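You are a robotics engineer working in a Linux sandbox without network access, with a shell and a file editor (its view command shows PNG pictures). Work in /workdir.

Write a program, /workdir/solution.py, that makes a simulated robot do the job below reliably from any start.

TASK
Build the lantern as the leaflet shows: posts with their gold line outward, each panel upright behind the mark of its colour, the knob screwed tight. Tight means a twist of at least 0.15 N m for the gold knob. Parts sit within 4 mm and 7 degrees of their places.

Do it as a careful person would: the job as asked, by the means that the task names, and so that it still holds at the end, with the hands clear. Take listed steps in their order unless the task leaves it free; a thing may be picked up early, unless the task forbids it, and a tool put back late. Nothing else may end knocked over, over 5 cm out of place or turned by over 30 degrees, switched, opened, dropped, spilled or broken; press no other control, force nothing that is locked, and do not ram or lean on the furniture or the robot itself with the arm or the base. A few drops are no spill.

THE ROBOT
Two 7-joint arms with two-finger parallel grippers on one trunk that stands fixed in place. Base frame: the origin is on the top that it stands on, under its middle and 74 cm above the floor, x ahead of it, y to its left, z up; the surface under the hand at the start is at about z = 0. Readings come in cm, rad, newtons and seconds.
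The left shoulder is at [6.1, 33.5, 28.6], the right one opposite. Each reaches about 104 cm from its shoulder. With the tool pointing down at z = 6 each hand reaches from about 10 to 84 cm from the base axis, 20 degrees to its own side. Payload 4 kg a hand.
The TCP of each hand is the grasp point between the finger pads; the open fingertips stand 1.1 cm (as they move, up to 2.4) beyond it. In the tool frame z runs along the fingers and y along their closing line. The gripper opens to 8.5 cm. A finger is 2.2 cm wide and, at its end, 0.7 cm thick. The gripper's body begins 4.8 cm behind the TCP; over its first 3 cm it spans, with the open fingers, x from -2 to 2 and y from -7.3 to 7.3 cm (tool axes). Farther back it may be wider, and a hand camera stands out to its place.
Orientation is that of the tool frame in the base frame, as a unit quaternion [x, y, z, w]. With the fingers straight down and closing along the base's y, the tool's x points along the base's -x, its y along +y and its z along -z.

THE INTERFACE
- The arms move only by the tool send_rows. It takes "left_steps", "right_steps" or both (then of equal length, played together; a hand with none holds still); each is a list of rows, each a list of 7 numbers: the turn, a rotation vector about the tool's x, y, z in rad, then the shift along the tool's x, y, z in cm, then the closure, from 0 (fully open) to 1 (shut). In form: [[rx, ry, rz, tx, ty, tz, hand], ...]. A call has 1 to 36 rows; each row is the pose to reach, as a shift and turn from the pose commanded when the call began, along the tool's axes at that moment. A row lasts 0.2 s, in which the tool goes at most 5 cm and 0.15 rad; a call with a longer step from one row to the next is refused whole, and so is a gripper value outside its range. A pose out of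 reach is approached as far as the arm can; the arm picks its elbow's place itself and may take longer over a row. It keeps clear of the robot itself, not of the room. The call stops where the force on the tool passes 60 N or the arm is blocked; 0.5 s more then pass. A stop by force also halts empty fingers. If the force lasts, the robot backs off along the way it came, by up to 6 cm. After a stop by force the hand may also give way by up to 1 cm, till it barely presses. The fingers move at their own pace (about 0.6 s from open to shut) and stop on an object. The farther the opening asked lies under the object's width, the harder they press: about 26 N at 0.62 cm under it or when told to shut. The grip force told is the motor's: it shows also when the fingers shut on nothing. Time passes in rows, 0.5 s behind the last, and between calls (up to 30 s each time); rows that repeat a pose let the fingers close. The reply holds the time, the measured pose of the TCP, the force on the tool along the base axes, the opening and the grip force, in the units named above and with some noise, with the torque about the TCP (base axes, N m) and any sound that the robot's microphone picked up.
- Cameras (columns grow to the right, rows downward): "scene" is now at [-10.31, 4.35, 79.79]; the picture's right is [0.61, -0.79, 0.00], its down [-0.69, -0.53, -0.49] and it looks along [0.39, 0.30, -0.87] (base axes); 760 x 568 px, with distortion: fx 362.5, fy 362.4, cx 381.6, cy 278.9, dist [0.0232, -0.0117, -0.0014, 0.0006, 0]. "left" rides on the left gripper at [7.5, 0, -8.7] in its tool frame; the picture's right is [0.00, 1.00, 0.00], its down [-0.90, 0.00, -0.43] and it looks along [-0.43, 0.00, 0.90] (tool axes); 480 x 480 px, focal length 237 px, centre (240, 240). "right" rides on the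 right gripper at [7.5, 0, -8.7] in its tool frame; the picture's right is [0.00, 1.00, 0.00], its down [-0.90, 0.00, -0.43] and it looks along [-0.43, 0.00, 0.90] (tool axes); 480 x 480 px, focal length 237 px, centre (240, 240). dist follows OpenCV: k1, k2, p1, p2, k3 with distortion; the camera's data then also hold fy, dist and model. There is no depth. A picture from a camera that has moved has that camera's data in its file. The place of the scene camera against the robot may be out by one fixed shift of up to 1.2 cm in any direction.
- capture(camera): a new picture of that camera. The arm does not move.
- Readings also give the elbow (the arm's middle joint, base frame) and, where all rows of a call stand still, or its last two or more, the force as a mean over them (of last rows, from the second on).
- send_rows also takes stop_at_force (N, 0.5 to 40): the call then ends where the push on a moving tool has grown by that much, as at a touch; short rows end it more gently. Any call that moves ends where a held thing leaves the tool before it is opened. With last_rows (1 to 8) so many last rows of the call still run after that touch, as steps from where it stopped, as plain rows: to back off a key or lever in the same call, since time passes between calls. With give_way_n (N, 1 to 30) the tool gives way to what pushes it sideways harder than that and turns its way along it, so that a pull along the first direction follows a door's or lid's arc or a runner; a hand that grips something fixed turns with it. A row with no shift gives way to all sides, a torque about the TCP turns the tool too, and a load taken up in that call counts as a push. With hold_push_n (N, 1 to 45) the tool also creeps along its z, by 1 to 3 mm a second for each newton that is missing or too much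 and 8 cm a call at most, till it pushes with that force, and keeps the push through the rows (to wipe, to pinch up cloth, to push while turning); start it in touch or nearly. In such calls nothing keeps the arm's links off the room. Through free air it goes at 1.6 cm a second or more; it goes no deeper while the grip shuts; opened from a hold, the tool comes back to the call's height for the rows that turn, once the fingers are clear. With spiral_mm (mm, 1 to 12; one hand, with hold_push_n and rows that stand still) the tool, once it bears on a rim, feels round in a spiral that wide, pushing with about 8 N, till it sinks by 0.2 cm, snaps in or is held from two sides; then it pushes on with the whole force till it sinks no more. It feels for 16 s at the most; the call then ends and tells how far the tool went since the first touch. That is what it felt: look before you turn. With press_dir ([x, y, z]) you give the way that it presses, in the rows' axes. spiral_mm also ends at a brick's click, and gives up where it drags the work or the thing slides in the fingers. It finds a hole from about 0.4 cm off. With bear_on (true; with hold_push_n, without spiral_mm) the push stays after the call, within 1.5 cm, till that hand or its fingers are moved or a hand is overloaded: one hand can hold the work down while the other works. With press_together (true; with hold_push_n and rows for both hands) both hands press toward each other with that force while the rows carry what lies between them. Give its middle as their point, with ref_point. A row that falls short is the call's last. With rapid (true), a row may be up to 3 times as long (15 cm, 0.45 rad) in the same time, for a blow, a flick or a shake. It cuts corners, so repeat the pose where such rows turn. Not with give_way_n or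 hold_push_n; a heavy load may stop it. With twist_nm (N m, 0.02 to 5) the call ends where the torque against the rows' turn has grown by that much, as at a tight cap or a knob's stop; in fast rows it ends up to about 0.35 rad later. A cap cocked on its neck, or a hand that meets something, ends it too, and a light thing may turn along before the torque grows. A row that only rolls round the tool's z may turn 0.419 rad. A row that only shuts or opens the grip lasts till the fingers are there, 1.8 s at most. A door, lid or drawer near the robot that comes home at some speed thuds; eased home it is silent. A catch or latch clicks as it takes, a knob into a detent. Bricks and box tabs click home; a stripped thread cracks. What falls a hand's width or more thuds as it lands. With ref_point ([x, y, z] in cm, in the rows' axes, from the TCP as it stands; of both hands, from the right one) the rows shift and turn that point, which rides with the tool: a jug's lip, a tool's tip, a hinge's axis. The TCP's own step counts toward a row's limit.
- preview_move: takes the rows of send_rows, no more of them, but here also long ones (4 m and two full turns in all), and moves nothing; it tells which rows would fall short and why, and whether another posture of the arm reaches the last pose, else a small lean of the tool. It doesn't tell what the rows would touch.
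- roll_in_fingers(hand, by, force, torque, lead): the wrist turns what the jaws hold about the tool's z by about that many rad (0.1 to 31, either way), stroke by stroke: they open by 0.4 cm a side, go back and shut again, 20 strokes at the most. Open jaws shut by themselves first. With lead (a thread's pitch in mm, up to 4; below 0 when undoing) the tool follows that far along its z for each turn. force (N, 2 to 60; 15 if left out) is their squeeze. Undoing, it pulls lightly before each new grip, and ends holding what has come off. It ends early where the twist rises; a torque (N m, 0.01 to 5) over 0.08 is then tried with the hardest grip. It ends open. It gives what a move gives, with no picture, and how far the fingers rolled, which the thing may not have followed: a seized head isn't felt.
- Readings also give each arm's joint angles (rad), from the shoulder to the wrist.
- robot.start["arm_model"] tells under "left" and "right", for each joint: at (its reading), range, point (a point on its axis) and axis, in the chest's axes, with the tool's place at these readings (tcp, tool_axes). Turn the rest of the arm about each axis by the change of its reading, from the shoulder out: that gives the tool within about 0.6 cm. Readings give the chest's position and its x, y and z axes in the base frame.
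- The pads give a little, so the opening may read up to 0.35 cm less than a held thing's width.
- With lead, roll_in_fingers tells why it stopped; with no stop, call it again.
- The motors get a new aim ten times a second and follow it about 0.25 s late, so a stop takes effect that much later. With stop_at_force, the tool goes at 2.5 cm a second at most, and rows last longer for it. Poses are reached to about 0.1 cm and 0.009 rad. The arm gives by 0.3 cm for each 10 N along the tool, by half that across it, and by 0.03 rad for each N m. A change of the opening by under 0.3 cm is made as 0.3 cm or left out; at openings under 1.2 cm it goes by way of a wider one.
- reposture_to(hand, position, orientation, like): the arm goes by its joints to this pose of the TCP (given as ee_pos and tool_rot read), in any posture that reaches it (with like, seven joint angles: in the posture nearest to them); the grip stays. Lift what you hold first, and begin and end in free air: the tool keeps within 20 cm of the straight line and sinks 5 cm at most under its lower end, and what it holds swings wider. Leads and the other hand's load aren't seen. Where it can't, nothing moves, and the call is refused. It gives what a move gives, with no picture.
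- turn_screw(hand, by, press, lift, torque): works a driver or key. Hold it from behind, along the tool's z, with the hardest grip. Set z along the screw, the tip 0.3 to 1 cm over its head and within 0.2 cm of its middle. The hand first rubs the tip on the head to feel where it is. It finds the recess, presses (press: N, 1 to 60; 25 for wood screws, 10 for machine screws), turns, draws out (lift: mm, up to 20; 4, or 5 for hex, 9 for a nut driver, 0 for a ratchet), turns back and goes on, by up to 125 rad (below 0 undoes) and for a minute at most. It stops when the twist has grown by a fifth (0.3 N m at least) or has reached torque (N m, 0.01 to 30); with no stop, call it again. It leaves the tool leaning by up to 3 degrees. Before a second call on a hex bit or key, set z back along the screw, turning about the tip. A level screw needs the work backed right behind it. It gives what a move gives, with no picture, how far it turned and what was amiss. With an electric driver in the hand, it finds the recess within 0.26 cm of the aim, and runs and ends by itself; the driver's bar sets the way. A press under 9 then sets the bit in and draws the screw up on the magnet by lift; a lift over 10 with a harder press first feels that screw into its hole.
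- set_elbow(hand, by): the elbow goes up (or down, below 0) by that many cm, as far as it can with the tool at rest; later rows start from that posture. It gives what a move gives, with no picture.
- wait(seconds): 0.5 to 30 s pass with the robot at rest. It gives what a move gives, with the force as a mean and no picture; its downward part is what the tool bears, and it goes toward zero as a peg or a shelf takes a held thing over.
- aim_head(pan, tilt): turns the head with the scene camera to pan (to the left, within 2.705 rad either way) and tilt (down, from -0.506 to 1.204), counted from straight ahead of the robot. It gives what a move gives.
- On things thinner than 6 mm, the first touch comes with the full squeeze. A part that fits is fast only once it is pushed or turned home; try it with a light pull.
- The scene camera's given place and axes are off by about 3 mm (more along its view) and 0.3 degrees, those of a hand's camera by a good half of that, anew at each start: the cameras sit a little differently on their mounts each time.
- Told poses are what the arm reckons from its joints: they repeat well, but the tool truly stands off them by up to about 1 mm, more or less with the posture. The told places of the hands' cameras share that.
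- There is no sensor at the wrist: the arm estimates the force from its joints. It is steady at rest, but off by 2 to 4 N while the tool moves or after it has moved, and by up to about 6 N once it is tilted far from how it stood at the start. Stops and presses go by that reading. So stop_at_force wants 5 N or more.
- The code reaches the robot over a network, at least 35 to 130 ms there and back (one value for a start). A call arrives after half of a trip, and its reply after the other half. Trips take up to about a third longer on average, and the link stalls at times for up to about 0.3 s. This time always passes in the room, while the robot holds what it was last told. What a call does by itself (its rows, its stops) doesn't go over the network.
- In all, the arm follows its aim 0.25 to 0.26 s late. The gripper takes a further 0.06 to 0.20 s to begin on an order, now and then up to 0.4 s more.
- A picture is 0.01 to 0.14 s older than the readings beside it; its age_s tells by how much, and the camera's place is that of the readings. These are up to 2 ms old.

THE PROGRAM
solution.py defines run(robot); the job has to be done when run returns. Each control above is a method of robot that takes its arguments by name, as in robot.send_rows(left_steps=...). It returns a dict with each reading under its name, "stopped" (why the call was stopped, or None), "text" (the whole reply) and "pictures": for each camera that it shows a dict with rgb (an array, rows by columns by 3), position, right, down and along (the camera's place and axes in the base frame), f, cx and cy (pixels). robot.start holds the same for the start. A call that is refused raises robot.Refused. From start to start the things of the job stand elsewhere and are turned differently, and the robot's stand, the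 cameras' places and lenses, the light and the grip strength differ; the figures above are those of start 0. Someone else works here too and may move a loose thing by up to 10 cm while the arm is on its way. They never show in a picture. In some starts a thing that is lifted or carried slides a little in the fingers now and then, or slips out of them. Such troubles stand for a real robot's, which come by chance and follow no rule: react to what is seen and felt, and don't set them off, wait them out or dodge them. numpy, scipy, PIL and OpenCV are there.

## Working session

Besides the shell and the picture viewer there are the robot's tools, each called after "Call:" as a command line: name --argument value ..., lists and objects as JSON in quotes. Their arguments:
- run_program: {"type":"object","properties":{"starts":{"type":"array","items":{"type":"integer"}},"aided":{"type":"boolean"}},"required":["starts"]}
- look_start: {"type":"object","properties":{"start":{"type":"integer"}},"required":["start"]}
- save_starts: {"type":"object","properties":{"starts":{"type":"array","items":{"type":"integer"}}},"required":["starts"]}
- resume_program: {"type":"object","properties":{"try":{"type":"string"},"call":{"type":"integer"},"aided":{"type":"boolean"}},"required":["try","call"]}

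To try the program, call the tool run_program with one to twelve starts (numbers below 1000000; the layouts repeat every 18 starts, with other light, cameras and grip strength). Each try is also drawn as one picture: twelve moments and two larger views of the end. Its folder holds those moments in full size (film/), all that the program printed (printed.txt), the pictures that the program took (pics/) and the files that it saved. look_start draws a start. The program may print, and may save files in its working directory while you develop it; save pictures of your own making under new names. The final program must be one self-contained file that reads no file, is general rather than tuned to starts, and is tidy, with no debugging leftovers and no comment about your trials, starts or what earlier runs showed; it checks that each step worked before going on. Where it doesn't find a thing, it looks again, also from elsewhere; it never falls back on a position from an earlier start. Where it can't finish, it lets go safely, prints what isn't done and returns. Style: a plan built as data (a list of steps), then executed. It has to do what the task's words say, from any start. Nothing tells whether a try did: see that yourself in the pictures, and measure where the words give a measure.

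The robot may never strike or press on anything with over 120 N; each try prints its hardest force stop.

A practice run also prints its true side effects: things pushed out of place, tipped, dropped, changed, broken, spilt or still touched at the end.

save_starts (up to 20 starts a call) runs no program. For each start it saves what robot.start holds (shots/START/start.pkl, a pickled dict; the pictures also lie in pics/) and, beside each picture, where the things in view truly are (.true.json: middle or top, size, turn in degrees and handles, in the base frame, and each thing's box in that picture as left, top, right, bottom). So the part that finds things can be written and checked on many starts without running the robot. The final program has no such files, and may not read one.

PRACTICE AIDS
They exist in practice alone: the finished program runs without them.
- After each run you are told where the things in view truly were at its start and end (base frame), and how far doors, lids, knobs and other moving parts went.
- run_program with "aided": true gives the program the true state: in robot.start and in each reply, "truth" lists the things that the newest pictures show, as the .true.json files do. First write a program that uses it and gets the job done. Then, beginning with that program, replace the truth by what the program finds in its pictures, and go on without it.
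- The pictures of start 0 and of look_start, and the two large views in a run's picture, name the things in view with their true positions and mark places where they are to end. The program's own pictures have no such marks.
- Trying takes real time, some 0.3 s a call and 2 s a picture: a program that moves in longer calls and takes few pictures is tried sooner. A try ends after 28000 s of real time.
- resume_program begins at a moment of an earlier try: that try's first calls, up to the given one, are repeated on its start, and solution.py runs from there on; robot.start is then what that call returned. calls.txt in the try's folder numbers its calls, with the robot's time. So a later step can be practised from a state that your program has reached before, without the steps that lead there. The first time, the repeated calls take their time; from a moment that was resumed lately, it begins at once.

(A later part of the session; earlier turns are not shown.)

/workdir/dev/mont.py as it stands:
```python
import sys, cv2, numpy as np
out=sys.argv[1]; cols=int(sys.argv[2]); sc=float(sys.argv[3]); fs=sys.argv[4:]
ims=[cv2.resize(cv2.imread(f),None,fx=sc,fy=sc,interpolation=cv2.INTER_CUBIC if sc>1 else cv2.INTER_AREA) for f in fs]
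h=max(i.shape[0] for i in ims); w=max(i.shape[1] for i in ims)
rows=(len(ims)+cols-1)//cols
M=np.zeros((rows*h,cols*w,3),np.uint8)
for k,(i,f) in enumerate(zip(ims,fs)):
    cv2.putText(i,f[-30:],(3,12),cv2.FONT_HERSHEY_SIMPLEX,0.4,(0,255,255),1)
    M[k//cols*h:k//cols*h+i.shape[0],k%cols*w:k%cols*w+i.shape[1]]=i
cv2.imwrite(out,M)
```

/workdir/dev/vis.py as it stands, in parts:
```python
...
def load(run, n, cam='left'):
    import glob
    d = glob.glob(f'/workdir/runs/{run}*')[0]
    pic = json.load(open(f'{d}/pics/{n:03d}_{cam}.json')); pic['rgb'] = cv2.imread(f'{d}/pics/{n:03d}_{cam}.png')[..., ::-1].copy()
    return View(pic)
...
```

Call:
run_program --starts '[169,170,171,172,173,174]'

```text
start 169: the program ran to its end; ended at 1515 s after 626 calls; force stops 0; side effects: none; picture: runs/048_start169/film.png
truly, at the start (base frame, cm): lantern foot middle [55.2, 49.8, 9.9], turned 70.0 degrees; lantern lamp middle [67.4, 87.1, 2.4], turned 173.0 degrees; lantern post middle [61.3, 82.3, 7.6], turned 136.0 degrees; red lantern panel middle [27.2, 57.8, 6.0], turned -136.0 degrees; lantern post middle [57.5, 78.4, 7.6], turned 136.0 degrees; cream lantern panel middle [21.2, 52.0, 6.0], turned -136.0 degrees; lantern post middle [53.7, 74.5, 7.6], turned 136.0 degrees; red lantern panel middle [30.0, 55.0, 6.0], turned -136.0 degrees; lantern post middle [64.9, 78.8, 7.6], turned 136.0 degrees; cream lantern panel middle [24.0, 49.1, 6.0], turned -136.0 degrees; lantern post middle [61.1, 74.9, 7.6], turned 136.0 degrees; red lantern panel middle [32.8, 52.1, 6.0], turned -136.0 degrees; lantern post middle [57.2, 71.0, 7.6], turned 136.0 degrees; cream lantern panel middle [26.8, 46.2, 6.0], turned -136.0 degrees; lantern crown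 middle [74.1, 67.4, 1.4], turned -126.0 degrees; lantern roof middle [34.1, 28.4, 2.3], turned -53.0 degrees
truly, at the end (base frame, cm): lantern foot middle [55.2, 49.8, 9.9], turned 70.0 degrees; lantern post middle [48.2, 48.6, 7.4], turned -170.0 degrees; cream lantern panel middle [49.3, 52.0, 7.4], turned -111.0 degrees; lantern post middle [50.7, 55.2, 7.4], turned 130.0 degrees; cream lantern panel middle [56.2, 43.7, 7.4], turned 10.0 degrees; lantern post middle [59.7, 44.4, 7.4], turned -50.0 degrees; red lantern panel middle [50.4, 45.8, 7.4], turned -50.0 degrees; lantern post middle [52.7, 43.2, 7.4], turned -110.0 degrees; lantern crown middle [55.2, 49.8, 14.4], turned -171.0 degrees; lantern roof middle [55.2, 49.8, 16.8], turned -51.0 degrees; gold knob middle [55.2, 49.8, 20.7], turned -88.0 degrees; lantern leaflet middle [78.9, 40.9, 13.3], turned -133.0 degrees; post holder middle [59.2, 76.8, 1.1], turned -134.0 degrees; panel holder middle [27.1, 51.8, 1.1], turned -136.0 degrees
The lantern is built.

start 170: the program ran to its end; ended at 1462 s after 593 calls; force stops 0; side effects: none; picture: runs/048_start170/film.png
truly, at the start (base frame, cm): lantern foot middle [53.3, 53.6, 9.9], turned -46.0 degrees; lantern lamp middle [40.7, 66.3, 2.4], turned 84.0 degrees; lantern post middle [53.2, 82.3, 7.6], turned 143.0 degrees; red lantern panel middle [27.6, 53.9, 6.0], turned -145.0 degrees; lantern post middle [49.9, 77.9, 7.6], turned 143.0 degrees; cream lantern panel middle [20.7, 49.2, 6.0], turned -145.0 degrees; lantern post middle [46.6, 73.5, 7.6], turned 143.0 degrees; red lantern panel middle [29.9, 50.7, 6.0], turned -145.0 degrees; lantern post middle [57.2, 79.3, 7.6], turned 143.0 degrees; cream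 lantern panel middle [23.0, 45.9, 6.0], turned -145.0 degrees; lantern post middle [53.9, 74.9, 7.6], turned 143.0 degrees; red lantern panel middle [32.2, 47.4, 6.0], turned -145.0 degrees; lantern post middle [50.6, 70.5, 7.6], turned 143.0 degrees; cream lantern panel middle [25.2, 42.6, 6.0], turned -145.0 degrees; lantern crown middle [80.5, 62.6, 1.4], turned -44.0 degrees; lantern roof middle [36.3, 27.0, 2.3], turned -46.0 degrees
truly, at the end (base frame, cm): lantern foot middle [53.3, 53.7, 9.9], turned -46.0 degrees; lantern post middle [48.4, 58.8, 7.4], turned 133.0 degrees; lantern post middle [46.5, 52.0, 7.4], turned -166.0 degrees; red lantern panel middle [48.8, 49.3, 7.4], turned -46.0 degrees; cream lantern panel middle [47.3, 55.4, 7.4], turned -106.0 degrees; lantern post middle [58.3, 48.6, 7.4], turned -46.0 degrees; lantern post middle [51.4, 46.9, 7.4], turned -106.0 degrees; cream lantern panel middle [54.8, 47.7, 7.4], turned 13.0 degrees; lantern crown middle [53.3, 53.7, 14.4], turned 14.0 degrees; lantern roof middle [53.3, 53.7, 16.8], turned 14.0 degrees; gold knob middle [53.3, 53.7, 20.7], turned -67.0 degrees; post holder middle [51.8, 76.4, 1.1], turned -127.0 degrees; lantern leaflet middle [69.4, 25.6, 13.3], turned -136.0 degrees; lantern carton middle [43.7, -4.8, 6.0], turned -132.0 degrees; panel holder middle [26.5, 48.1, 1.1], turned -145.0 degrees
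The lantern is built.

start 171: the program ran to its end; ended at 1711 s after 702 calls; force stops 0; side effects: none; picture: runs/048_start171/film.png
truly, at the start (base frame, cm): lantern foot middle [68.6, 61.6, 9.9], turned -23.0 degrees; lantern lamp middle [55.3, 48.0, 2.4], turned 17.0 degrees; lantern post middle [58.6, 85.4, 7.6], turned 143.0 degrees; red lantern panel middle [27.3, 53.1, 6.0], turned -97.0 degrees; lantern post middle [55.3, 80.9, 7.6], turned 143.0 degrees; cream lantern panel middle [26.3, 44.8, 6.0], turned -97.0 degrees; lantern post middle [52.0, 76.5, 7.6], turned 143.0 degrees; red lantern panel middle [31.3, 52.6, 6.0], turned -97.0 degrees; lantern post middle [62.6, 82.4, 7.6], turned 143.0 degrees; cream lantern panel middle [30.3, 44.3, 6.0], turned -97.0 degrees; lantern post middle [59.3, 78.0, 7.6], turned 143.0 degrees; red lantern panel middle [35.3, 52.1, 6.0], turned -97.0 degrees; lantern post middle [56.0, 73.6, 7.6], turned 143.0 degrees; cream lantern panel middle [34.2, 43.8, 6.0], turned -97.0 degrees; lantern crown middle [82.7, 85.0, 1.4], turned 16.0 degrees; lantern roof middle [42.6, 26.4, 2.3], turned 30.0 degrees
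truly, at the end (base frame, cm): lantern foot middle [59.9, 53.0, 9.9], turned -24.0 degrees; red lantern panel middle [57.4, 47.3, 7.4], turned 156.0 degrees; lantern post middle [53.5, 55.9, 7.4], turned 157.0 degrees; lantern post middle [54.2, 48.8, 7.4], turned -144.0 degrees; lantern post middle [60.7, 46.0, 7.4], turned -84.0 degrees; cream lantern panel middle [53.7, 52.3, 7.4], turned -84.0 degrees; lantern crown middle [60.0, 53.0, 14.4], turned -24.0 degrees; lantern roof middle [59.9, 53.0, 16.8], turned 96.0 degrees; gold knob middle [59.9, 53.0, 20.7], turned -154.0 degrees; lantern leaflet middle [84.7, 41.4, 13.3], turned -131.0 degrees; post holder middle [57.2, 79.5, 1.1], turned -127.0 degrees; panel holder middle [30.9, 48.4, 1.1], turned -97.0 degrees
The lantern is built.

start 172: the program ran to its end; ended at 1564 s after 659 calls; force stops 0; side effects: none; picture: runs/048_start172/film.png
truly, at the start (base frame, cm): lantern foot middle [52.1, 47.8, 9.9], turned 65.0 degrees; lantern lamp middle [40.5, 63.9, 2.4], turned -148.0 degrees; lantern post middle [57.2, 80.8, 7.6], turned 134.0 degrees; red lantern panel middle [20.1, 47.7, 6.0], turned -125.0 degrees; lantern post middle [53.3, 77.0, 7.6], turned 134.0 degrees; lantern post middle [49.3, 73.2, 7.6], turned 134.0 degrees; red lantern panel middle [23.4, 45.4, 6.0], turned -125.0 degrees; lantern post middle [60.7, 77.1, 7.6], turned 134.0 degrees; cream lantern panel middle [18.6, 38.5, 6.0], turned -125.0 degrees; lantern post middle [56.7, 73.3, 7.6], turned 134.0 degrees; red lantern panel middle [26.7, 43.1, 6.0], turned -125.0 degrees; lantern post middle [52.7, 69.6, 7.6], turned 134.0 degrees; cream lantern panel middle [21.9, 36.2, 6.0], turned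 -125.0 degrees; lantern crown middle [71.7, 63.4, 1.4], turned -168.0 degrees; lantern roof middle [36.9, 28.0, 2.3], turned 145.0 degrees; gold knob middle [34.4, 53.4, 1.3], turned 112.0 degrees
truly, at the end (base frame, cm): lantern foot middle [52.1, 47.8, 9.9], turned 65.0 degrees; lantern post middle [56.2, 42.0, 7.4], turned -55.0 degrees; lantern post middle [49.1, 41.4, 7.4], turned -115.0 degrees; lantern post middle [45.1, 47.2, 7.4], turned -175.0 degrees; cream lantern panel middle [46.5, 50.4, 7.4], turned 65.0 degrees; red lantern panel middle [47.0, 44.2, 7.4], turned -56.0 degrees; lantern post middle [48.1, 53.6, 7.4], turned 126.0 degrees; cream lantern panel middle [52.7, 41.6, 7.4], turned -175.0 degrees; lantern crown middle [52.1, 47.8, 14.4], turned 125.0 degrees; lantern roof middle [52.1, 47.9, 16.8], turned 125.0 degrees; gold knob middle [52.1, 47.8, 20.7], turned 134.0 degrees; lantern leaflet middle [68.6, 25.9, 13.3], turned -134.0 degrees; lantern carton middle [40.2, -8.3, 6.0], turned -132.0 degrees; post holder middle [54.8, 75.2, 1.1], turned -136.0 degrees
The lantern is built.

start 173: the program ran to its end; ended at 1841 s after 760 calls; force stops 0; side effects: none; picture: runs/048_start173/film.png
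truly, at the start (base frame, cm): lantern foot middle [57.6, 51.2, 9.9], turned 34.0 degrees; lantern lamp middle [30.0, 65.9, 2.4], turned -173.0 degrees; lantern post middle [50.6, 78.7, 7.6], turned 133.0 degrees; red lantern panel middle [24.2, 49.6, 6.0], turned -133.0 degrees; lantern post middle [46.6, 74.9, 7.6], turned 133.0 degrees; cream lantern panel middle [18.4, 43.5, 6.0], turned -133.0 degrees; lantern post middle [42.6, 71.1, 7.6], turned 133.0 degrees; red lantern panel middle [27.1, 46.9, 6.0], turned -133.0 degrees; lantern post middle [54.0, 75.1, 7.6], turned 133.0 degrees; cream lantern panel middle [21.3, 40.8, 6.0], turned -133.0 degrees; lantern post middle [50.0, 71.3, 7.6], turned 133.0 degrees; red lantern panel middle [30.0, 44.2, 6.0], turned -133.0 degrees; lantern post middle [46.0, 67.5, 7.6], turned 133.0 degrees; cream lantern panel middle [24.2, 38.0, 6.0], turned -133.0 degrees; lantern crown middle [74.8, 73.5, 1.4], turned 99.0 degrees; lantern roof middle [38.6, 33.2, 2.3], turned -141.0 degrees
truly, at the end (base frame, cm): lantern foot middle [57.7, 51.2, 9.9], turned 33.0 degrees; red lantern panel middle [51.5, 50.8, 7.4], turned -86.0 degrees; lantern post middle [58.2, 44.2, 7.4], turned -87.0 degrees; cream lantern panel middle [54.9, 45.7, 7.4], turned 154.0 degrees; lantern post middle [51.8, 47.3, 7.4], turned -146.0 degrees; lantern post middle [51.4, 54.4, 7.4], turned 154.0 degrees; lantern crown middle [57.8, 51.2, 14.4], turned 33.0 degrees; lantern roof middle [57.8, 51.2, 16.8], turned -146.0 degrees; gold knob middle [57.7, 51.2, 20.7], turned 119.0 degrees; lantern leaflet middle [70.9, 28.0, 13.3], turned -136.0 degrees; post holder middle [48.3, 72.9, 1.1], turned -137.0 degrees; lantern carton middle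 [43.7, -4.8, 6.0], turned -132.0 degrees
set post 6: the part slipped out of the fingers
set post 6: the part slipped out of the fingers
The lantern is built.

start 174: the program ran to its end; ended at 1460 s after 625 calls; force stops 0; side effects: none; picture: runs/048_start174/film.png
truly, at the start (base frame, cm): lantern foot middle [48.2, 48.4, 9.9], turned 132.0 degrees; lantern lamp middle [41.4, 62.0, 2.4], turned -155.0 degrees; lantern post middle [57.5, 84.8, 7.6], turned 151.0 degrees; red lantern panel middle [21.2, 48.7, 6.0], turned -128.0 degrees; lantern post middle [54.8, 79.9, 7.6], turned 151.0 degrees; lantern post middle [52.2, 75.1, 7.6], turned 151.0 degrees; red lantern panel middle [24.4, 46.3, 6.0], turned -128.0 degrees; lantern post middle [61.8, 82.4, 7.6], turned 151.0 degrees; cream lantern panel middle [19.3, 39.6, 6.0], turned -128.0 degrees; lantern post middle [59.2, 77.5, 7.6], turned 151.0 degrees; red lantern panel middle [27.6, 43.8, 6.0], turned -128.0 degrees; lantern post middle [56.6, 72.7, 7.6], turned 151.0 degrees; cream lantern panel middle [22.4, 37.2, 6.0], turned -128.0 degrees; lantern crown middle [66.1, 60.9, 1.4], turned -47.0 degrees; lantern roof middle [36.0, 29.6, 2.3], turned -120.0 degrees; gold knob middle [33.7, 55.1, 1.3], turned -138.0 degrees
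truly, at the end (base frame, cm): lantern foot middle [48.3, 48.5, 9.9], turned 132.0 degrees; red lantern panel middle [42.4, 50.4, 7.4], turned -108.0 degrees; lantern post middle [43.6, 53.7, 7.4], turned 131.0 degrees; lantern post middle [41.4, 47.0, 7.4], turned -168.0 degrees; red lantern panel middle [49.7, 42.4, 7.4], turned 12.0 degrees; lantern post middle [53.0, 43.2, 7.4], turned -48.0 degrees; lantern post middle [46.1, 41.7, 7.4], turned -108.0 degrees; cream lantern panel middle [43.7, 44.3, 7.4], turned -48.0 degrees; lantern crown middle [48.3, 48.5, 14.4], turned -48.0 degrees; lantern roof middle [48.3, 48.5, 16.8], turned -108.0 degrees; gold knob middle [48.3, 48.5, 20.7], turned -158.0 degrees; lantern leaflet middle [71.3, 29.3, 13.3], turned -134.0 degrees; lantern carton middle [43.7, -4.8, 6.0], turned -132.0 degrees; panel holder middle [22.0, 42.8, 1.1], turned -128.0 degrees
The lantern is built.
```

View /workdir/runs/048_start173/film.png

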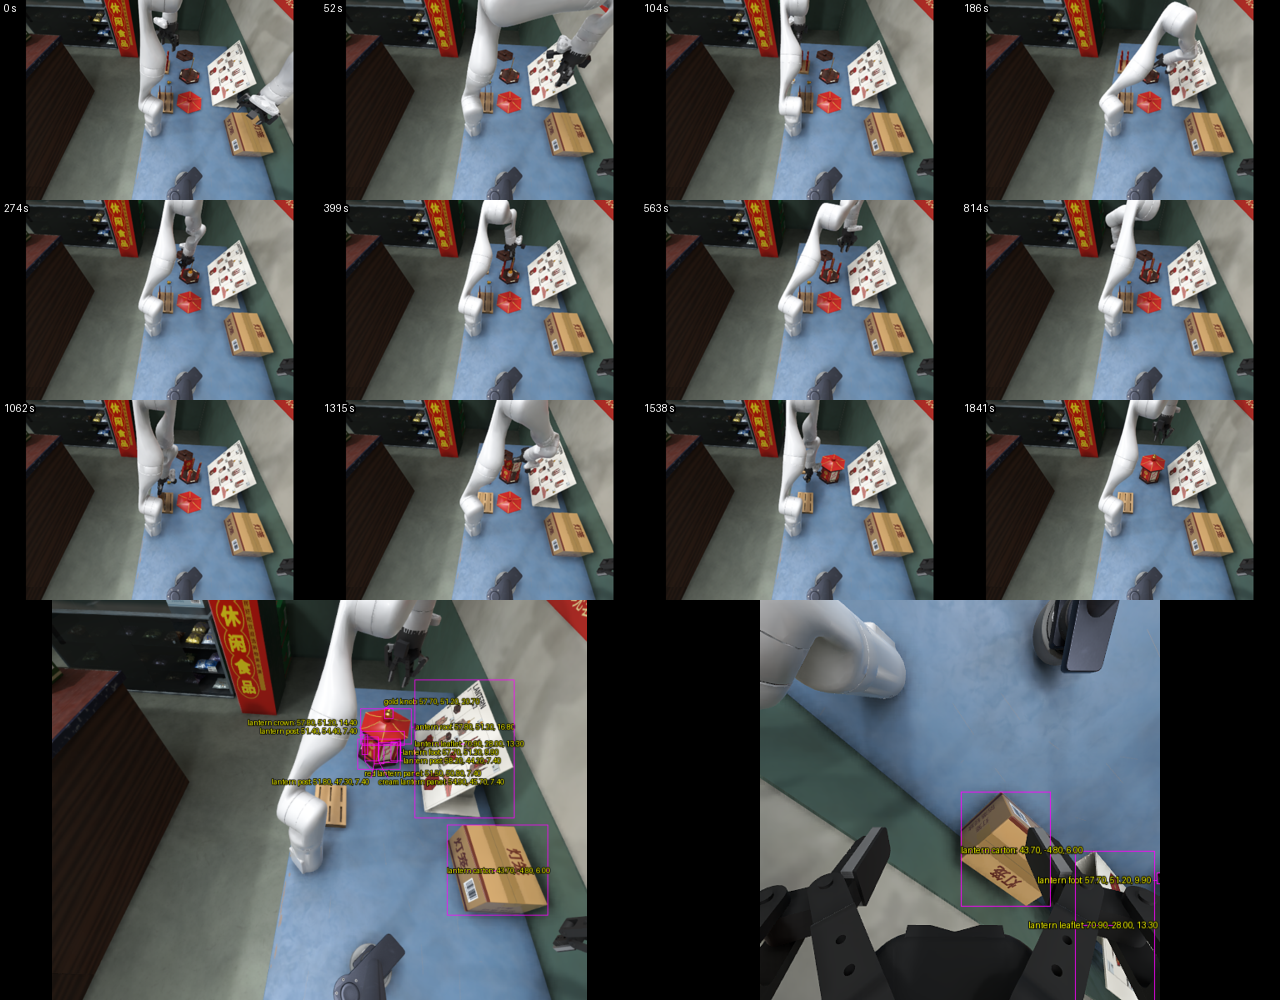

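```bash
cd /workdir; ls runs/048_start173/film | tail -5; cat runs/048_start173/printed.txt
```

```text
07_814s.png
08_1062s.png
09_1315s.png
10_1538s.png
11_1841s.png
set post 6: the part slipped out of the fingers
set post 6: the part slipped out of the fingers
The lantern is built.
```

```bash
cd /workdir; P=runs/048_start173/pics; python - <<'EOF'
import re,glob,json,numpy as np
calls={}
for l in open('/workdir/runs/048_start173/calls.txt'):
    m=re.match(r'(\d+) ([\d.]+) s (\w+)',l)
    if m: calls[int(m[1])]=(float(m[2]),m[3])
caps=[(n,t) for n,(t,c) in calls.items() if c=='capture']
pics=sorted(glob.glob('/workdir/runs/048_start173/pics/*_left.json'))[1:]
print(len(caps),len(pics))
for (n,t),p in zip(caps,pics):
    d=json.load(open(p))
    if 480<t<1100: print(p[-13:-10],t,np.round(d['position']),np.round(d['along'],1))
EOF
```

```text
208 208
264 495.8 [54. 82. 31.] [-0.2 -0.2 -1. ]
266 497.8 [60. 76. 31.] [-0.2 -0.2 -1. ]
270 501.2 [60. 88. 31.] [-0.2 -0.2 -1. ]
278 525.4 [62. 43. 29.] [ 0.1  0.2 -1. ]
280 527.3 [68. 43. 28.] [ 0.1  0.2 -1. ]
283 531.6 [62. 43. 29.] [ 0.1  0.2 -1. ]
285 533.3 [68. 43. 28.] [ 0.1  0.2 -1. ]
292 547.1 [62. 44. 30.] [ 0.1  0.2 -1. ]
294 549.1 [56. 44. 35.] [ 0.1  0.2 -1. ]
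297 553.1 [56. 59. 30.] [ 0.1  0.2 -1. ]
303 571.4 [50. 78. 31.] [-0.2 -0.2 -1. ]
305 573.4 [56. 84. 31.] [-0.2 -0.2 -1. ]
308 576.8 [56. 72. 31.] [-0.2 -0.2 -1. ]
318 601.8 [-2. 55. 51.] [ 0.1  0.4 -0.9]
320 603.8 [13. 56. 51.] [ 0.3  0.2 -0.9]
322 606.5 [18. 56. 46.] [ 0.6  0.5 -0.6]
324 608.8 [28. 47. 46.] [ 0.8  0.1 -0.6]
326 611.5 [27. 44. 51.] [ 0.4 -0.1 -0.9]
328 614.5 [29. 26. 51.] [ 0.3 -0.3 -0.9]
330 617.5 [15. 18. 51.] [-0.1 -0.4 -0.9]
334 651.7 [60. 80. 39.] [-0.4 -0.2 -0.9]
336 656.8 [41. 88. 39.] [ 0.2 -0.4 -0.9]
338 662.2 [33. 70. 39.] [ 0.4  0.2 -0.9]
340 676.1 [52. 61. 39.] [-0.2  0.4 -0.9]
344 693.4 [38. 69. 28.] [ 0.5  0.3 -0.8]
346 695.4 [32. 63. 28.] [ 0.5  0.3 -0.8]
356 714.3 [-2. 55. 51.] [ 0.1  0.4 -0.9]
358 716.4 [13. 56. 51.] [ 0.3  0.3 -0.9]
360 719.1 [18. 56. 46.] [ 0.6  0.5 -0.6]
362 721.4 [28. 47. 46.] [ 0.8  0.1 -0.6]
364 724.1 [27. 44. 51.] [ 0.4 -0.1 -0.9]
366 727.0 [29. 26. 51.] [ 0.3 -0.3 -0.9]
369 730.0 [15. 18. 51.] [-0.1 -0.4 -0.9]
372 761.5 [60. 81. 39.] [-0.4 -0.2 -0.9]
374 766.7 [40. 88. 39.] [ 0.2 -0.4 -0.9]
377 772.1 [33. 70. 39.] [ 0.4  0.2 -0.9]
379 786.0 [52. 62. 39.] [-0.2  0.4 -0.9]
382 802.7 [37. 68. 26.] [ 0.5  0.4 -0.7]
384 804.5 [37. 74. 26.] [ 0.5  0.4 -0.7]
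395 830.5 [68. 44. 24.] [-0.7 -0.  -0.7]
397 832.6 [69. 38. 29.] [-0.7 -0.  -0.7]
399 837.0 [68. 44. 24.] [-0.7 -0.  -0.7]
401 839.0 [74. 38. 24.] [-0.7 -0.  -0.7]
407 847.8 [68. 45. 24.] [-0.7 -0.  -0.7]
409 849.7 [74. 39. 24.] [-0.7 -0.  -0.7]
416 858.0 [68. 45. 24.] [-0.7 -0.  -0.7]
418 860.0 [74. 39. 24.] [-0.7 -0.  -0.7]
424 868.6 [68. 45. 24.] [-0.7 -0.  -0.7]
426 870.8 [74. 39. 24.] [-0.7 -0.  -0.7]
433 884.5 [71. 45. 26.] [-0.7 -0.  -0.7]
435 886.3 [71. 39. 26.] [-0.7 -0.  -0.7]
442 902.7 [39. 36. 24.] [-0.5  0.5 -0.8]
444 904.6 [39. 42. 24.] [-0.5  0.4 -0.8]
452 925.3 [56. 54. 33.] [ 0.4 -0.6 -0.7]
454 927.1 [50. 54. 33.] [ 0.4 -0.6 -0.7]
456 932.2 [56. 54. 33.] [ 0.4 -0.6 -0.7]
458 934.7 [62. 69. 33.] [ 0.4 -0.6 -0.7]
468 963.0 [54. 56. 29.] [ 0.4 -0.6 -0.7]
470 965.0 [48. 62. 29.] [ 0.4 -0.6 -0.7]
475 977.1 [27. 47. 29.] [ 0. -0. -1.]
477 979.0 [21. 41. 29.] [ 0. -0. -1.]
480 982.3 [33. 41. 29.] [ 0. -0. -1.]
488 1001.1 [62. 59. 38.] [-0. -0. -1.]
490 1002.9 [56. 59. 38.] [-0. -0. -1.]
493 1006.6 [62. 59. 38.] [-0. -0. -1.]
495 1008.5 [68. 65. 38.] [-0. -0. -1.]
504 1035.9 [60. 56. 34.] [-0. -0. -1.]
506 1037.9 [66. 62. 34.] [-0. -0. -1.]
511 1053.7 [31. 43. 26.] [-0.4  0.4 -0.8]
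513 1055.4 [31. 49. 26.] [-0.4  0.4 -0.8]
521 1070.9 [60. 51. 34.] [-0.6 -0.  -0.8]
523 1072.8 [60. 57. 34.] [-0.6 -0.  -0.8]
526 1075.7 [60. 45. 34.] [-0.6 -0.  -0.8]
528 1082.2 [60. 51. 34.] [-0.6 -0.  -0.8]
530 1083.9 [60. 57. 34.] [-0.6 -0.  -0.8]
```

```bash
cd /workdir; P=runs/048_start173/pics; python dev/mont.py dev/m1.png 3 1.0 $P/334_left.png $P/372_left.png $P/382_left.png $P/395_left.png $P/433_left.png $P/435_left.png
```

```text
(no output)
```

View /workdir/dev/m1.png

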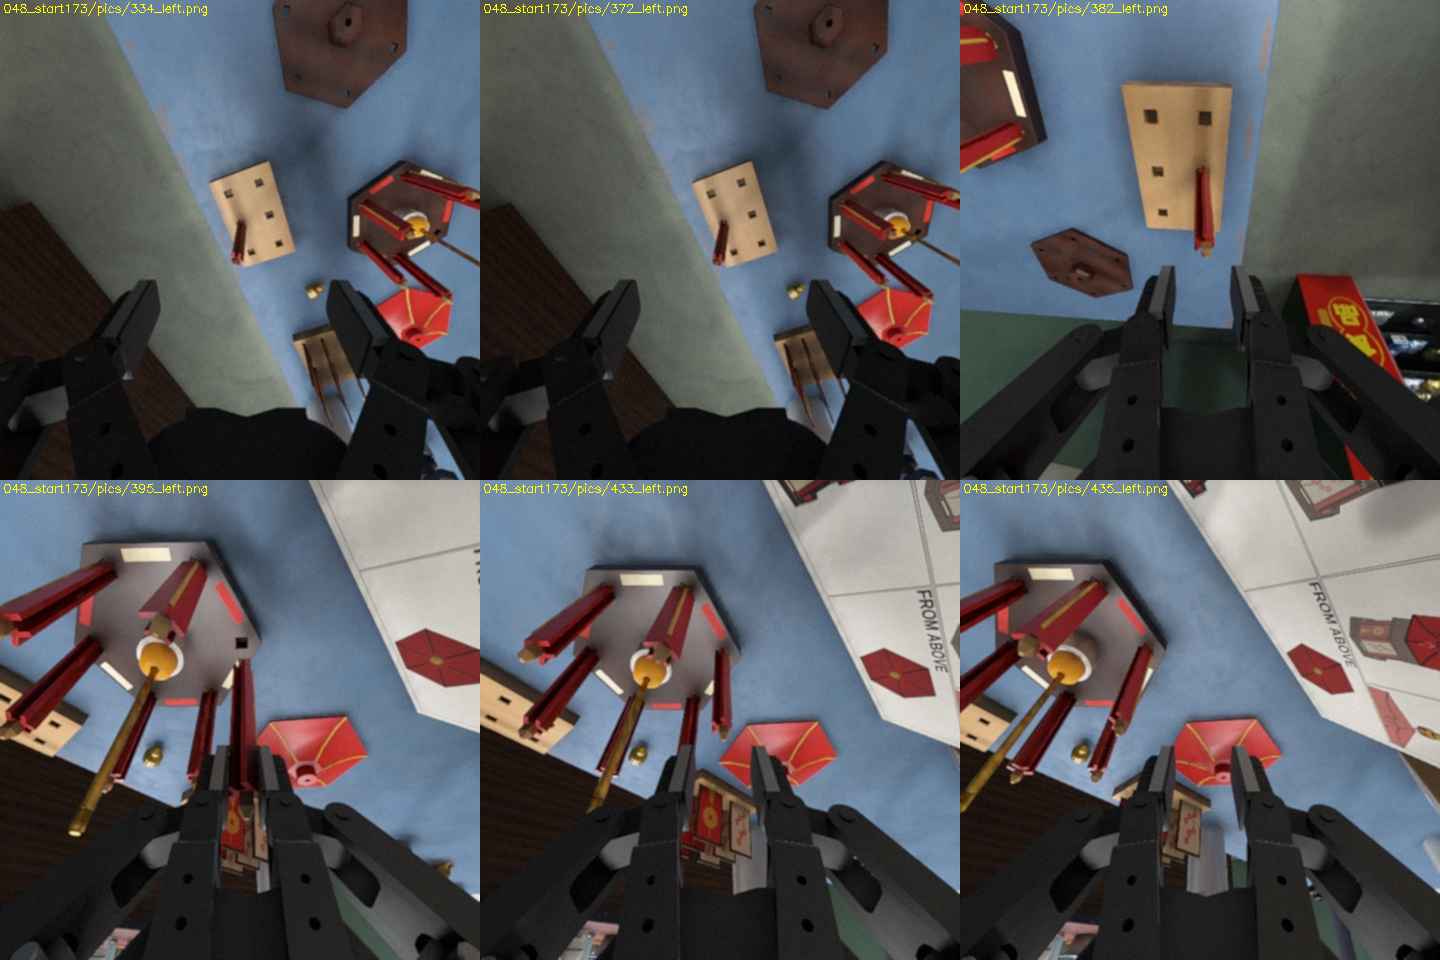

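Call:
run_program --starts '[175,176,177,178,179,180]'

```text
start 175: the program ran to its end; ended at 1582 s after 633 calls; force stops 0; side effects: none; picture: runs/049_start175/film.png
truly, at the start (base frame, cm): lantern foot middle [50.1, 48.5, 9.9], turned -61.0 degrees; lantern lamp middle [41.4, 65.9, 2.4], turned -166.0 degrees; lantern post middle [51.1, 81.5, 7.6], turned 134.0 degrees; red lantern panel middle [22.8, 50.8, 6.0], turned -145.0 degrees; lantern post middle [47.1, 77.7, 7.6], turned 134.0 degrees; cream lantern panel middle [16.0, 45.9, 6.0], turned -145.0 degrees; lantern post middle [43.2, 73.8, 7.6], turned 134.0 degrees; red lantern panel middle [25.1, 47.5, 6.0], turned -145.0 degrees; lantern post middle [54.6, 78.0, 7.6], turned 134.0 degrees; cream lantern panel middle [18.3, 42.7, 6.0], turned -145.0 degrees; lantern post middle [50.6, 74.1, 7.6], turned 134.0 degrees; red lantern panel middle [27.4, 44.2, 6.0], turned -145.0 degrees; lantern post middle [46.7, 70.3, 7.6], turned 134.0 degrees; cream lantern panel middle [20.6, 39.4, 6.0], turned -145.0 degrees; lantern crown middle [80.9, 60.8, 1.4], turned 170.0 degrees; lantern roof middle [35.2, 27.0, 2.3], turned -110.0 degrees
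truly, at the end (base frame, cm): lantern foot middle [50.1, 48.5, 9.9], turned -61.0 degrees; lantern post middle [46.4, 42.5, 7.4], turned -121.0 degrees; lantern post middle [43.1, 48.7, 7.4], turned 179.0 degrees; cream lantern panel middle [44.8, 51.8, 7.4], turned -122.0 degrees; lantern post middle [53.5, 42.3, 7.4], turned -61.0 degrees; red lantern panel middle [44.7, 45.6, 7.4], turned -61.0 degrees; lantern post middle [46.8, 54.7, 7.4], turned 119.0 degrees; cream lantern panel middle [49.9, 42.3, 7.4], turned 179.0 degrees; lantern crown middle [50.2, 48.5, 14.4], turned 118.0 degrees; lantern roof middle [50.1, 48.5, 16.8], turned -122.0 degrees; gold knob middle [50.1, 48.5, 20.7], turned -109.0 degrees; lantern leaflet middle [66.8, 25.4, 13.3], turned -135.0 degrees; lantern carton middle [43.7, -4.8, 6.0], turned -132.0 degrees; post holder middle [48.7, 76.0, 1.1], turned -136.0 degrees; panel holder middle [21.8, 44.9, 1.1], turned -145.0 degrees
set post 2: the part slipped out of the fingers
The lantern is built.

start 176: the program ran to its end; ended at 1478 s after 607 calls; force stops 0; side effects: none; picture: runs/049_start176/film.png
truly, at the start (base frame, cm): lantern foot middle [50.4, 49.4, 9.9], turned 35.0 degrees; lantern lamp middle [42.5, 64.9, 2.4], turned 107.0 degrees; lantern post middle [58.0, 85.2, 7.6], turned 136.0 degrees; red lantern panel middle [21.8, 47.9, 6.0], turned -113.0 degrees; lantern post middle [54.2, 81.2, 7.6], turned 136.0 degrees; cream lantern panel middle [18.5, 40.1, 6.0], turned -113.0 degrees; lantern post middle [50.4, 77.2, 7.6], turned 136.0 degrees; red lantern panel middle [25.5, 46.4, 6.0], turned -113.0 degrees; lantern post middle [61.6, 81.7, 7.6], turned 136.0 degrees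; cream lantern panel middle [22.2, 38.6, 6.0], turned -113.0 degrees; lantern post middle [57.8, 77.7, 7.6], turned 136.0 degrees; red lantern panel middle [29.2, 44.8, 6.0], turned -113.0 degrees; lantern post middle [54.0, 73.8, 7.6], turned 136.0 degrees; cream lantern panel middle [25.9, 37.1, 6.0], turned -113.0 degrees; lantern crown middle [75.8, 71.4, 1.4], turned -93.0 degrees; lantern roof middle [36.5, 25.1, 2.3], turned 55.0 degrees
truly, at the end (base frame, cm): lantern foot middle [50.4, 49.5, 9.9], turned 35.0 degrees; lantern post middle [44.6, 45.4, 7.4], turned -145.0 degrees; lantern post middle [44.0, 52.5, 7.4], turned 155.0 degrees; cream lantern panel middle [47.8, 43.9, 7.4], turned -24.0 degrees; red lantern panel middle [44.2, 48.9, 7.4], turned -85.0 degrees; lantern post middle [51.1, 42.5, 7.4], turned -85.0 degrees; lantern crown middle [50.5, 49.5, 14.4], turned -145.0 degrees; lantern roof middle [50.4, 49.6, 16.8], turned 34.0 degrees; gold knob middle [50.4, 49.5, 20.7], turned -141.0 degrees; lantern leaflet middle [70.2, 26.7, 13.3], turned -137.0 degrees; lantern carton middle [43.7, -4.8, 6.0], turned -132.0 degrees; panel holder middle [24.0, 42.4, 1.1], turned -113.0 degrees; post holder middle [55.9, 79.5, 1.1], turned -134.0 degrees
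The lantern is built.

start 177: the program ran to its end; ended at 1487 s after 611 calls; force stops 0; side effects: none; picture: runs/049_start177/film.png
truly, at the start (base frame, cm): lantern foot middle [56.8, 49.8, 9.9], turned -148.0 degrees; lantern lamp middle [39.5, 71.9, 2.4], turned 1.0 degrees; lantern post middle [57.0, 85.0, 7.6], turned 151.0 degrees; red lantern panel middle [35.5, 63.0, 6.0], turned -135.0 degrees; lantern post middle [54.3, 80.2, 7.6], turned 151.0 degrees; cream lantern panel middle [29.6, 57.0, 6.0], turned -135.0 degrees; lantern post middle [51.6, 75.4, 7.6], turned 151.0 degrees; red lantern panel middle [38.3, 60.2, 6.0], turned -135.0 degrees; lantern post middle [61.3, 82.5, 7.6], turned 151.0 degrees; cream lantern panel middle [32.4, 54.2, 6.0], turned -135.0 degrees; lantern post middle [58.6, 77.7, 7.6], turned 151.0 degrees; red lantern panel middle [41.2, 57.4, 6.0], turned -135.0 degrees; lantern post middle [55.9, 72.9, 7.6], turned 151.0 degrees; cream lantern panel middle [35.3, 51.4, 6.0], turned -135.0 degrees; lantern crown middle [80.7, 71.9, 1.4], turned -162.0 degrees; lantern roof middle [37.5, 30.3, 2.3], turned -150.0 degrees
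truly, at the end (base frame, cm): lantern foot middle [56.9, 49.9, 9.9], turned -148.0 degrees; lantern post middle [50.9, 46.2, 7.4], turned -148.0 degrees; cream lantern panel middle [50.7, 49.7, 7.4], turned -89.0 degrees; lantern post middle [50.7, 53.3, 7.4], turned 152.0 degrees; red lantern panel middle [53.9, 44.4, 7.4], turned -29.0 degrees; lantern post middle [57.1, 42.8, 7.4], turned -89.0 degrees; lantern crown middle [56.9, 49.9, 14.4], turned 152.0 degrees; lantern roof middle [56.9, 49.9, 16.8], turned -88.0 degrees; gold knob middle [56.9, 49.9, 20.7], turned -87.0 degrees; lantern leaflet middle [77.7, 32.3, 13.3], turned -136.0 degrees; panel holder middle [35.5, 57.1, 1.1], turned -135.0 degrees; post holder middle [56.3, 79.0, 1.1], turned -119.0 degrees
The lantern is built.

start 178: the program ran to its end; ended at 1441 s after 592 calls; force stops 0; side effects: none; picture: runs/049_start178/film.png
truly, at the start (base frame, cm): lantern foot middle [47.1, 42.0, 9.9], turned 123.0 degrees; lantern lamp middle [43.4, 67.5, 2.4], turned -136.0 degrees; lantern post middle [58.5, 86.8, 7.6], turned 129.0 degrees; red lantern panel middle [21.7, 51.4, 6.0], turned -125.0 degrees; lantern post middle [54.2, 83.4, 7.6], turned 129.0 degrees; cream lantern panel middle [16.9, 44.5, 6.0], turned -125.0 degrees; lantern post middle [49.9, 79.9, 7.6], turned 129.0 degrees; red lantern panel middle [25.0, 49.2, 6.0], turned -125.0 degrees; lantern post middle [61.6, 82.9, 7.6], turned 129.0 degrees; cream lantern panel middle [20.2, 42.3, 6.0], turned -125.0 degrees; lantern post middle [57.3, 79.5, 7.6], turned 129.0 degrees; red lantern panel middle [28.3, 46.9, 6.0], turned -125.0 degrees; lantern post middle [53.0, 76.0, 7.6], turned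 129.0 degrees; cream lantern panel middle [23.5, 40.0, 6.0], turned -125.0 degrees; lantern crown middle [70.8, 63.5, 1.4], turned 173.0 degrees; lantern roof middle [37.7, 17.0, 2.3], turned 42.0 degrees
truly, at the end (base frame, cm): lantern foot middle [47.1, 42.0, 9.9], turned 123.0 degrees; lantern post middle [51.0, 36.2, 7.4], turned -57.0 degrees; red lantern panel middle [41.5, 44.8, 7.4], turned -117.0 degrees; lantern post middle [43.9, 35.7, 7.4], turned -117.0 degrees; lantern post middle [40.0, 41.6, 7.4], turned -176.0 degrees; red lantern panel middle [47.5, 35.9, 7.4], turned 4.0 degrees; lantern post middle [43.2, 47.9, 7.4], turned 123.0 degrees; cream lantern panel middle [41.9, 38.7, 7.4], turned -57.0 degrees; lantern crown middle [47.1, 42.1, 14.4], turned -177.0 degrees; lantern roof middle [47.1, 42.0, 16.8], turned 64.0 degrees; gold knob middle [47.1, 42.0, 20.7], turned -105.0 degrees; lantern leaflet middle [73.9, 31.8, 13.3], turned -131.0 degrees; lantern carton middle [43.7, -4.8, 6.0], turned -132.0 degrees; panel holder middle [22.8, 45.6, 1.1], turned -125.0 degrees
The lantern is built.

start 179: the program ran to its end; ended at 1656 s after 710 calls; force stops 0; side effects: none; picture: runs/049_start179/film.png
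truly, at the start (base frame, cm): lantern foot middle [56.3, 49.3, 9.9], turned 161.0 degrees; lantern lamp middle [36.3, 51.9, 2.4], turned 138.0 degrees; lantern post middle [50.5, 78.4, 7.6], turned 142.0 degrees; red lantern panel middle [19.9, 50.7, 6.0], turned -129.0 degrees; lantern post middle [47.1, 74.0, 7.6], turned 142.0 degrees; cream lantern panel middle [14.7, 44.1, 6.0], turned -129.0 degrees; lantern post middle [43.7, 69.7, 7.6], turned 142.0 degrees; red lantern panel middle [23.0, 48.2, 6.0], turned -129.0 degrees; lantern post middle [54.5, 75.3, 7.6], turned 142.0 degrees; lantern post middle [51.1, 71.0, 7.6], turned 142.0 degrees; red lantern panel middle [26.2, 45.7, 6.0], turned -129.0 degrees; lantern post middle [47.7, 66.6, 7.6], turned 142.0 degrees; cream lantern panel middle [20.9, 39.1, 6.0], turned -129.0 degrees; lantern crown middle [72.9, 66.6, 1.4], turned 33.0 degrees; lantern roof middle [34.0, 29.1, 2.3], turned 148.0 degrees; gold knob middle [41.8, 57.2, 1.3], turned -33.0 degrees
truly, at the end (base frame, cm): lantern foot middle [56.4, 49.2, 9.9], turned 161.0 degrees; red lantern panel middle [50.2, 48.0, 7.4], turned -79.0 degrees; lantern post middle [51.0, 44.5, 7.4], turned -139.0 degrees; lantern post middle [49.7, 51.5, 7.4], turned 161.0 degrees; cream lantern panel middle [54.3, 43.3, 7.4], turned 162.0 degrees; lantern post middle [57.7, 42.3, 7.4], turned -79.0 degrees; lantern crown middle [56.4, 49.2, 14.4], turned -19.0 degrees; lantern roof middle [56.4, 49.2, 16.8], turned -139.0 degrees; gold knob middle [56.4, 49.2, 20.7], turned 125.0 degrees; lantern leaflet middle [69.3, 23.9, 13.3], turned -134.0 degrees; lantern carton middle [43.7, -4.8, 6.0], turned -132.0 degrees; post holder middle [49.0, 72.6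, 1.1], turned -128.0 degrees
The lantern is built.

start 180: the program ran to its end; ended at 1667 s after 752 calls; force stops 0; side effects: none; picture: runs/049_start180/film.png
truly, at the start (base frame, cm): lantern foot middle [24.7, 40.3, 9.9], turned 29.0 degrees; lantern lamp middle [7.3, 44.2, 2.4], turned -159.0 degrees; lantern post middle [2.8, 71.4, 7.6], turned 165.0 degrees; red lantern panel middle [2.8, 19.5, 6.0], turned -82.0 degrees; lantern post middle [1.4, 66.1, 7.6], turned 165.0 degrees; cream lantern panel middle [3.9, 11.2, 6.0], turned -82.0 degrees; lantern post middle [0.0, 60.8, 7.6], turned 165.0 degrees; red lantern panel middle [6.8, 20.0, 6.0], turned -82.0 degrees; lantern post middle [7.7, 70.2, 7.6], turned 165.0 degrees; cream lantern panel middle [7.9, 11.7, 6.0], turned -82.0 degrees; lantern post middle [6.3, 64.8, 7.6], turned 165.0 degrees; red lantern panel middle [10.7, 20.6, 6.0], turned -82.0 degrees; lantern post middle [4.9, 59.5, 7.6], turned 165.0 degrees; cream lantern panel middle [11.9, 12.2, 6.0], turned -82.0 degrees; lantern crown middle [25.6, 69.9, 1.4], turned 143.0 degrees; lantern roof middle [28.6, 12.2, 2.3], turned 1.0 degrees
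truly, at the end (base frame, cm): lantern foot middle [30.0, 47.0, 9.9], turned 30.0 degrees; lantern lamp middle [30.0, 47.0, 4.4], turned -129.0 degrees; lantern post middle [29.9, 40.0, 7.4], turned -91.0 degrees; red lantern panel middle [33.1, 41.6, 7.4], turned 30.0 degrees; lantern post middle [36.1, 50.5, 7.4], turned 31.0 degrees; cream lantern panel middle [3.9, 11.2, 6.0], turned -82.0 degrees; lantern post middle [23.9, 43.6, 7.4], turned -151.0 degrees; red lantern panel middle [6.7, 20.0, 6.0], turned -82.0 degrees; lantern post middle [36.1, 43.4, 7.4], turned -30.0 degrees; cream lantern panel middle [7.9, 11.7, 6.0], turned -82.0 degrees; red lantern panel middle [33.1, 52.4, 7.4], turned -31.0 degrees; cream lantern panel middle [11.8, 12.3, 6.0], turned -82.0 degrees; lantern crown middle [25.6, 69.9, 1.4], turned 143.0 degrees; lantern roof middle [28.6, 12.2, 2.3], turned 1.0 degrees; gold knob middle [5.3, 50.3, 1.7], turned -93.0 degrees; panel holder middle [7.5, 15.9, 1.1], turned -82.0 degrees
slide in red panel 3: no grip takes the panel off its place
slide in red panel 3: no grip takes the panel off its place
slide in red panel 3: no grip takes the panel off its place
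slide in red panel 3: no grip takes the panel off its place
slide in red panel 3: no grip takes the panel off its place
slide in red panel 3: no grip takes the panel off its place
slide in red panel 3: no grip takes the panel off its place
slide in red panel 3: no grip takes the panel off its place
slide in red panel 3: no grip takes the panel off its place
Not done: slide in red panel 3; slide in cream panel 1; slide in cream panel 2; slide in cream panel 3; put on the crown; put on the roof; screw the knob tight; take the hand clear
```

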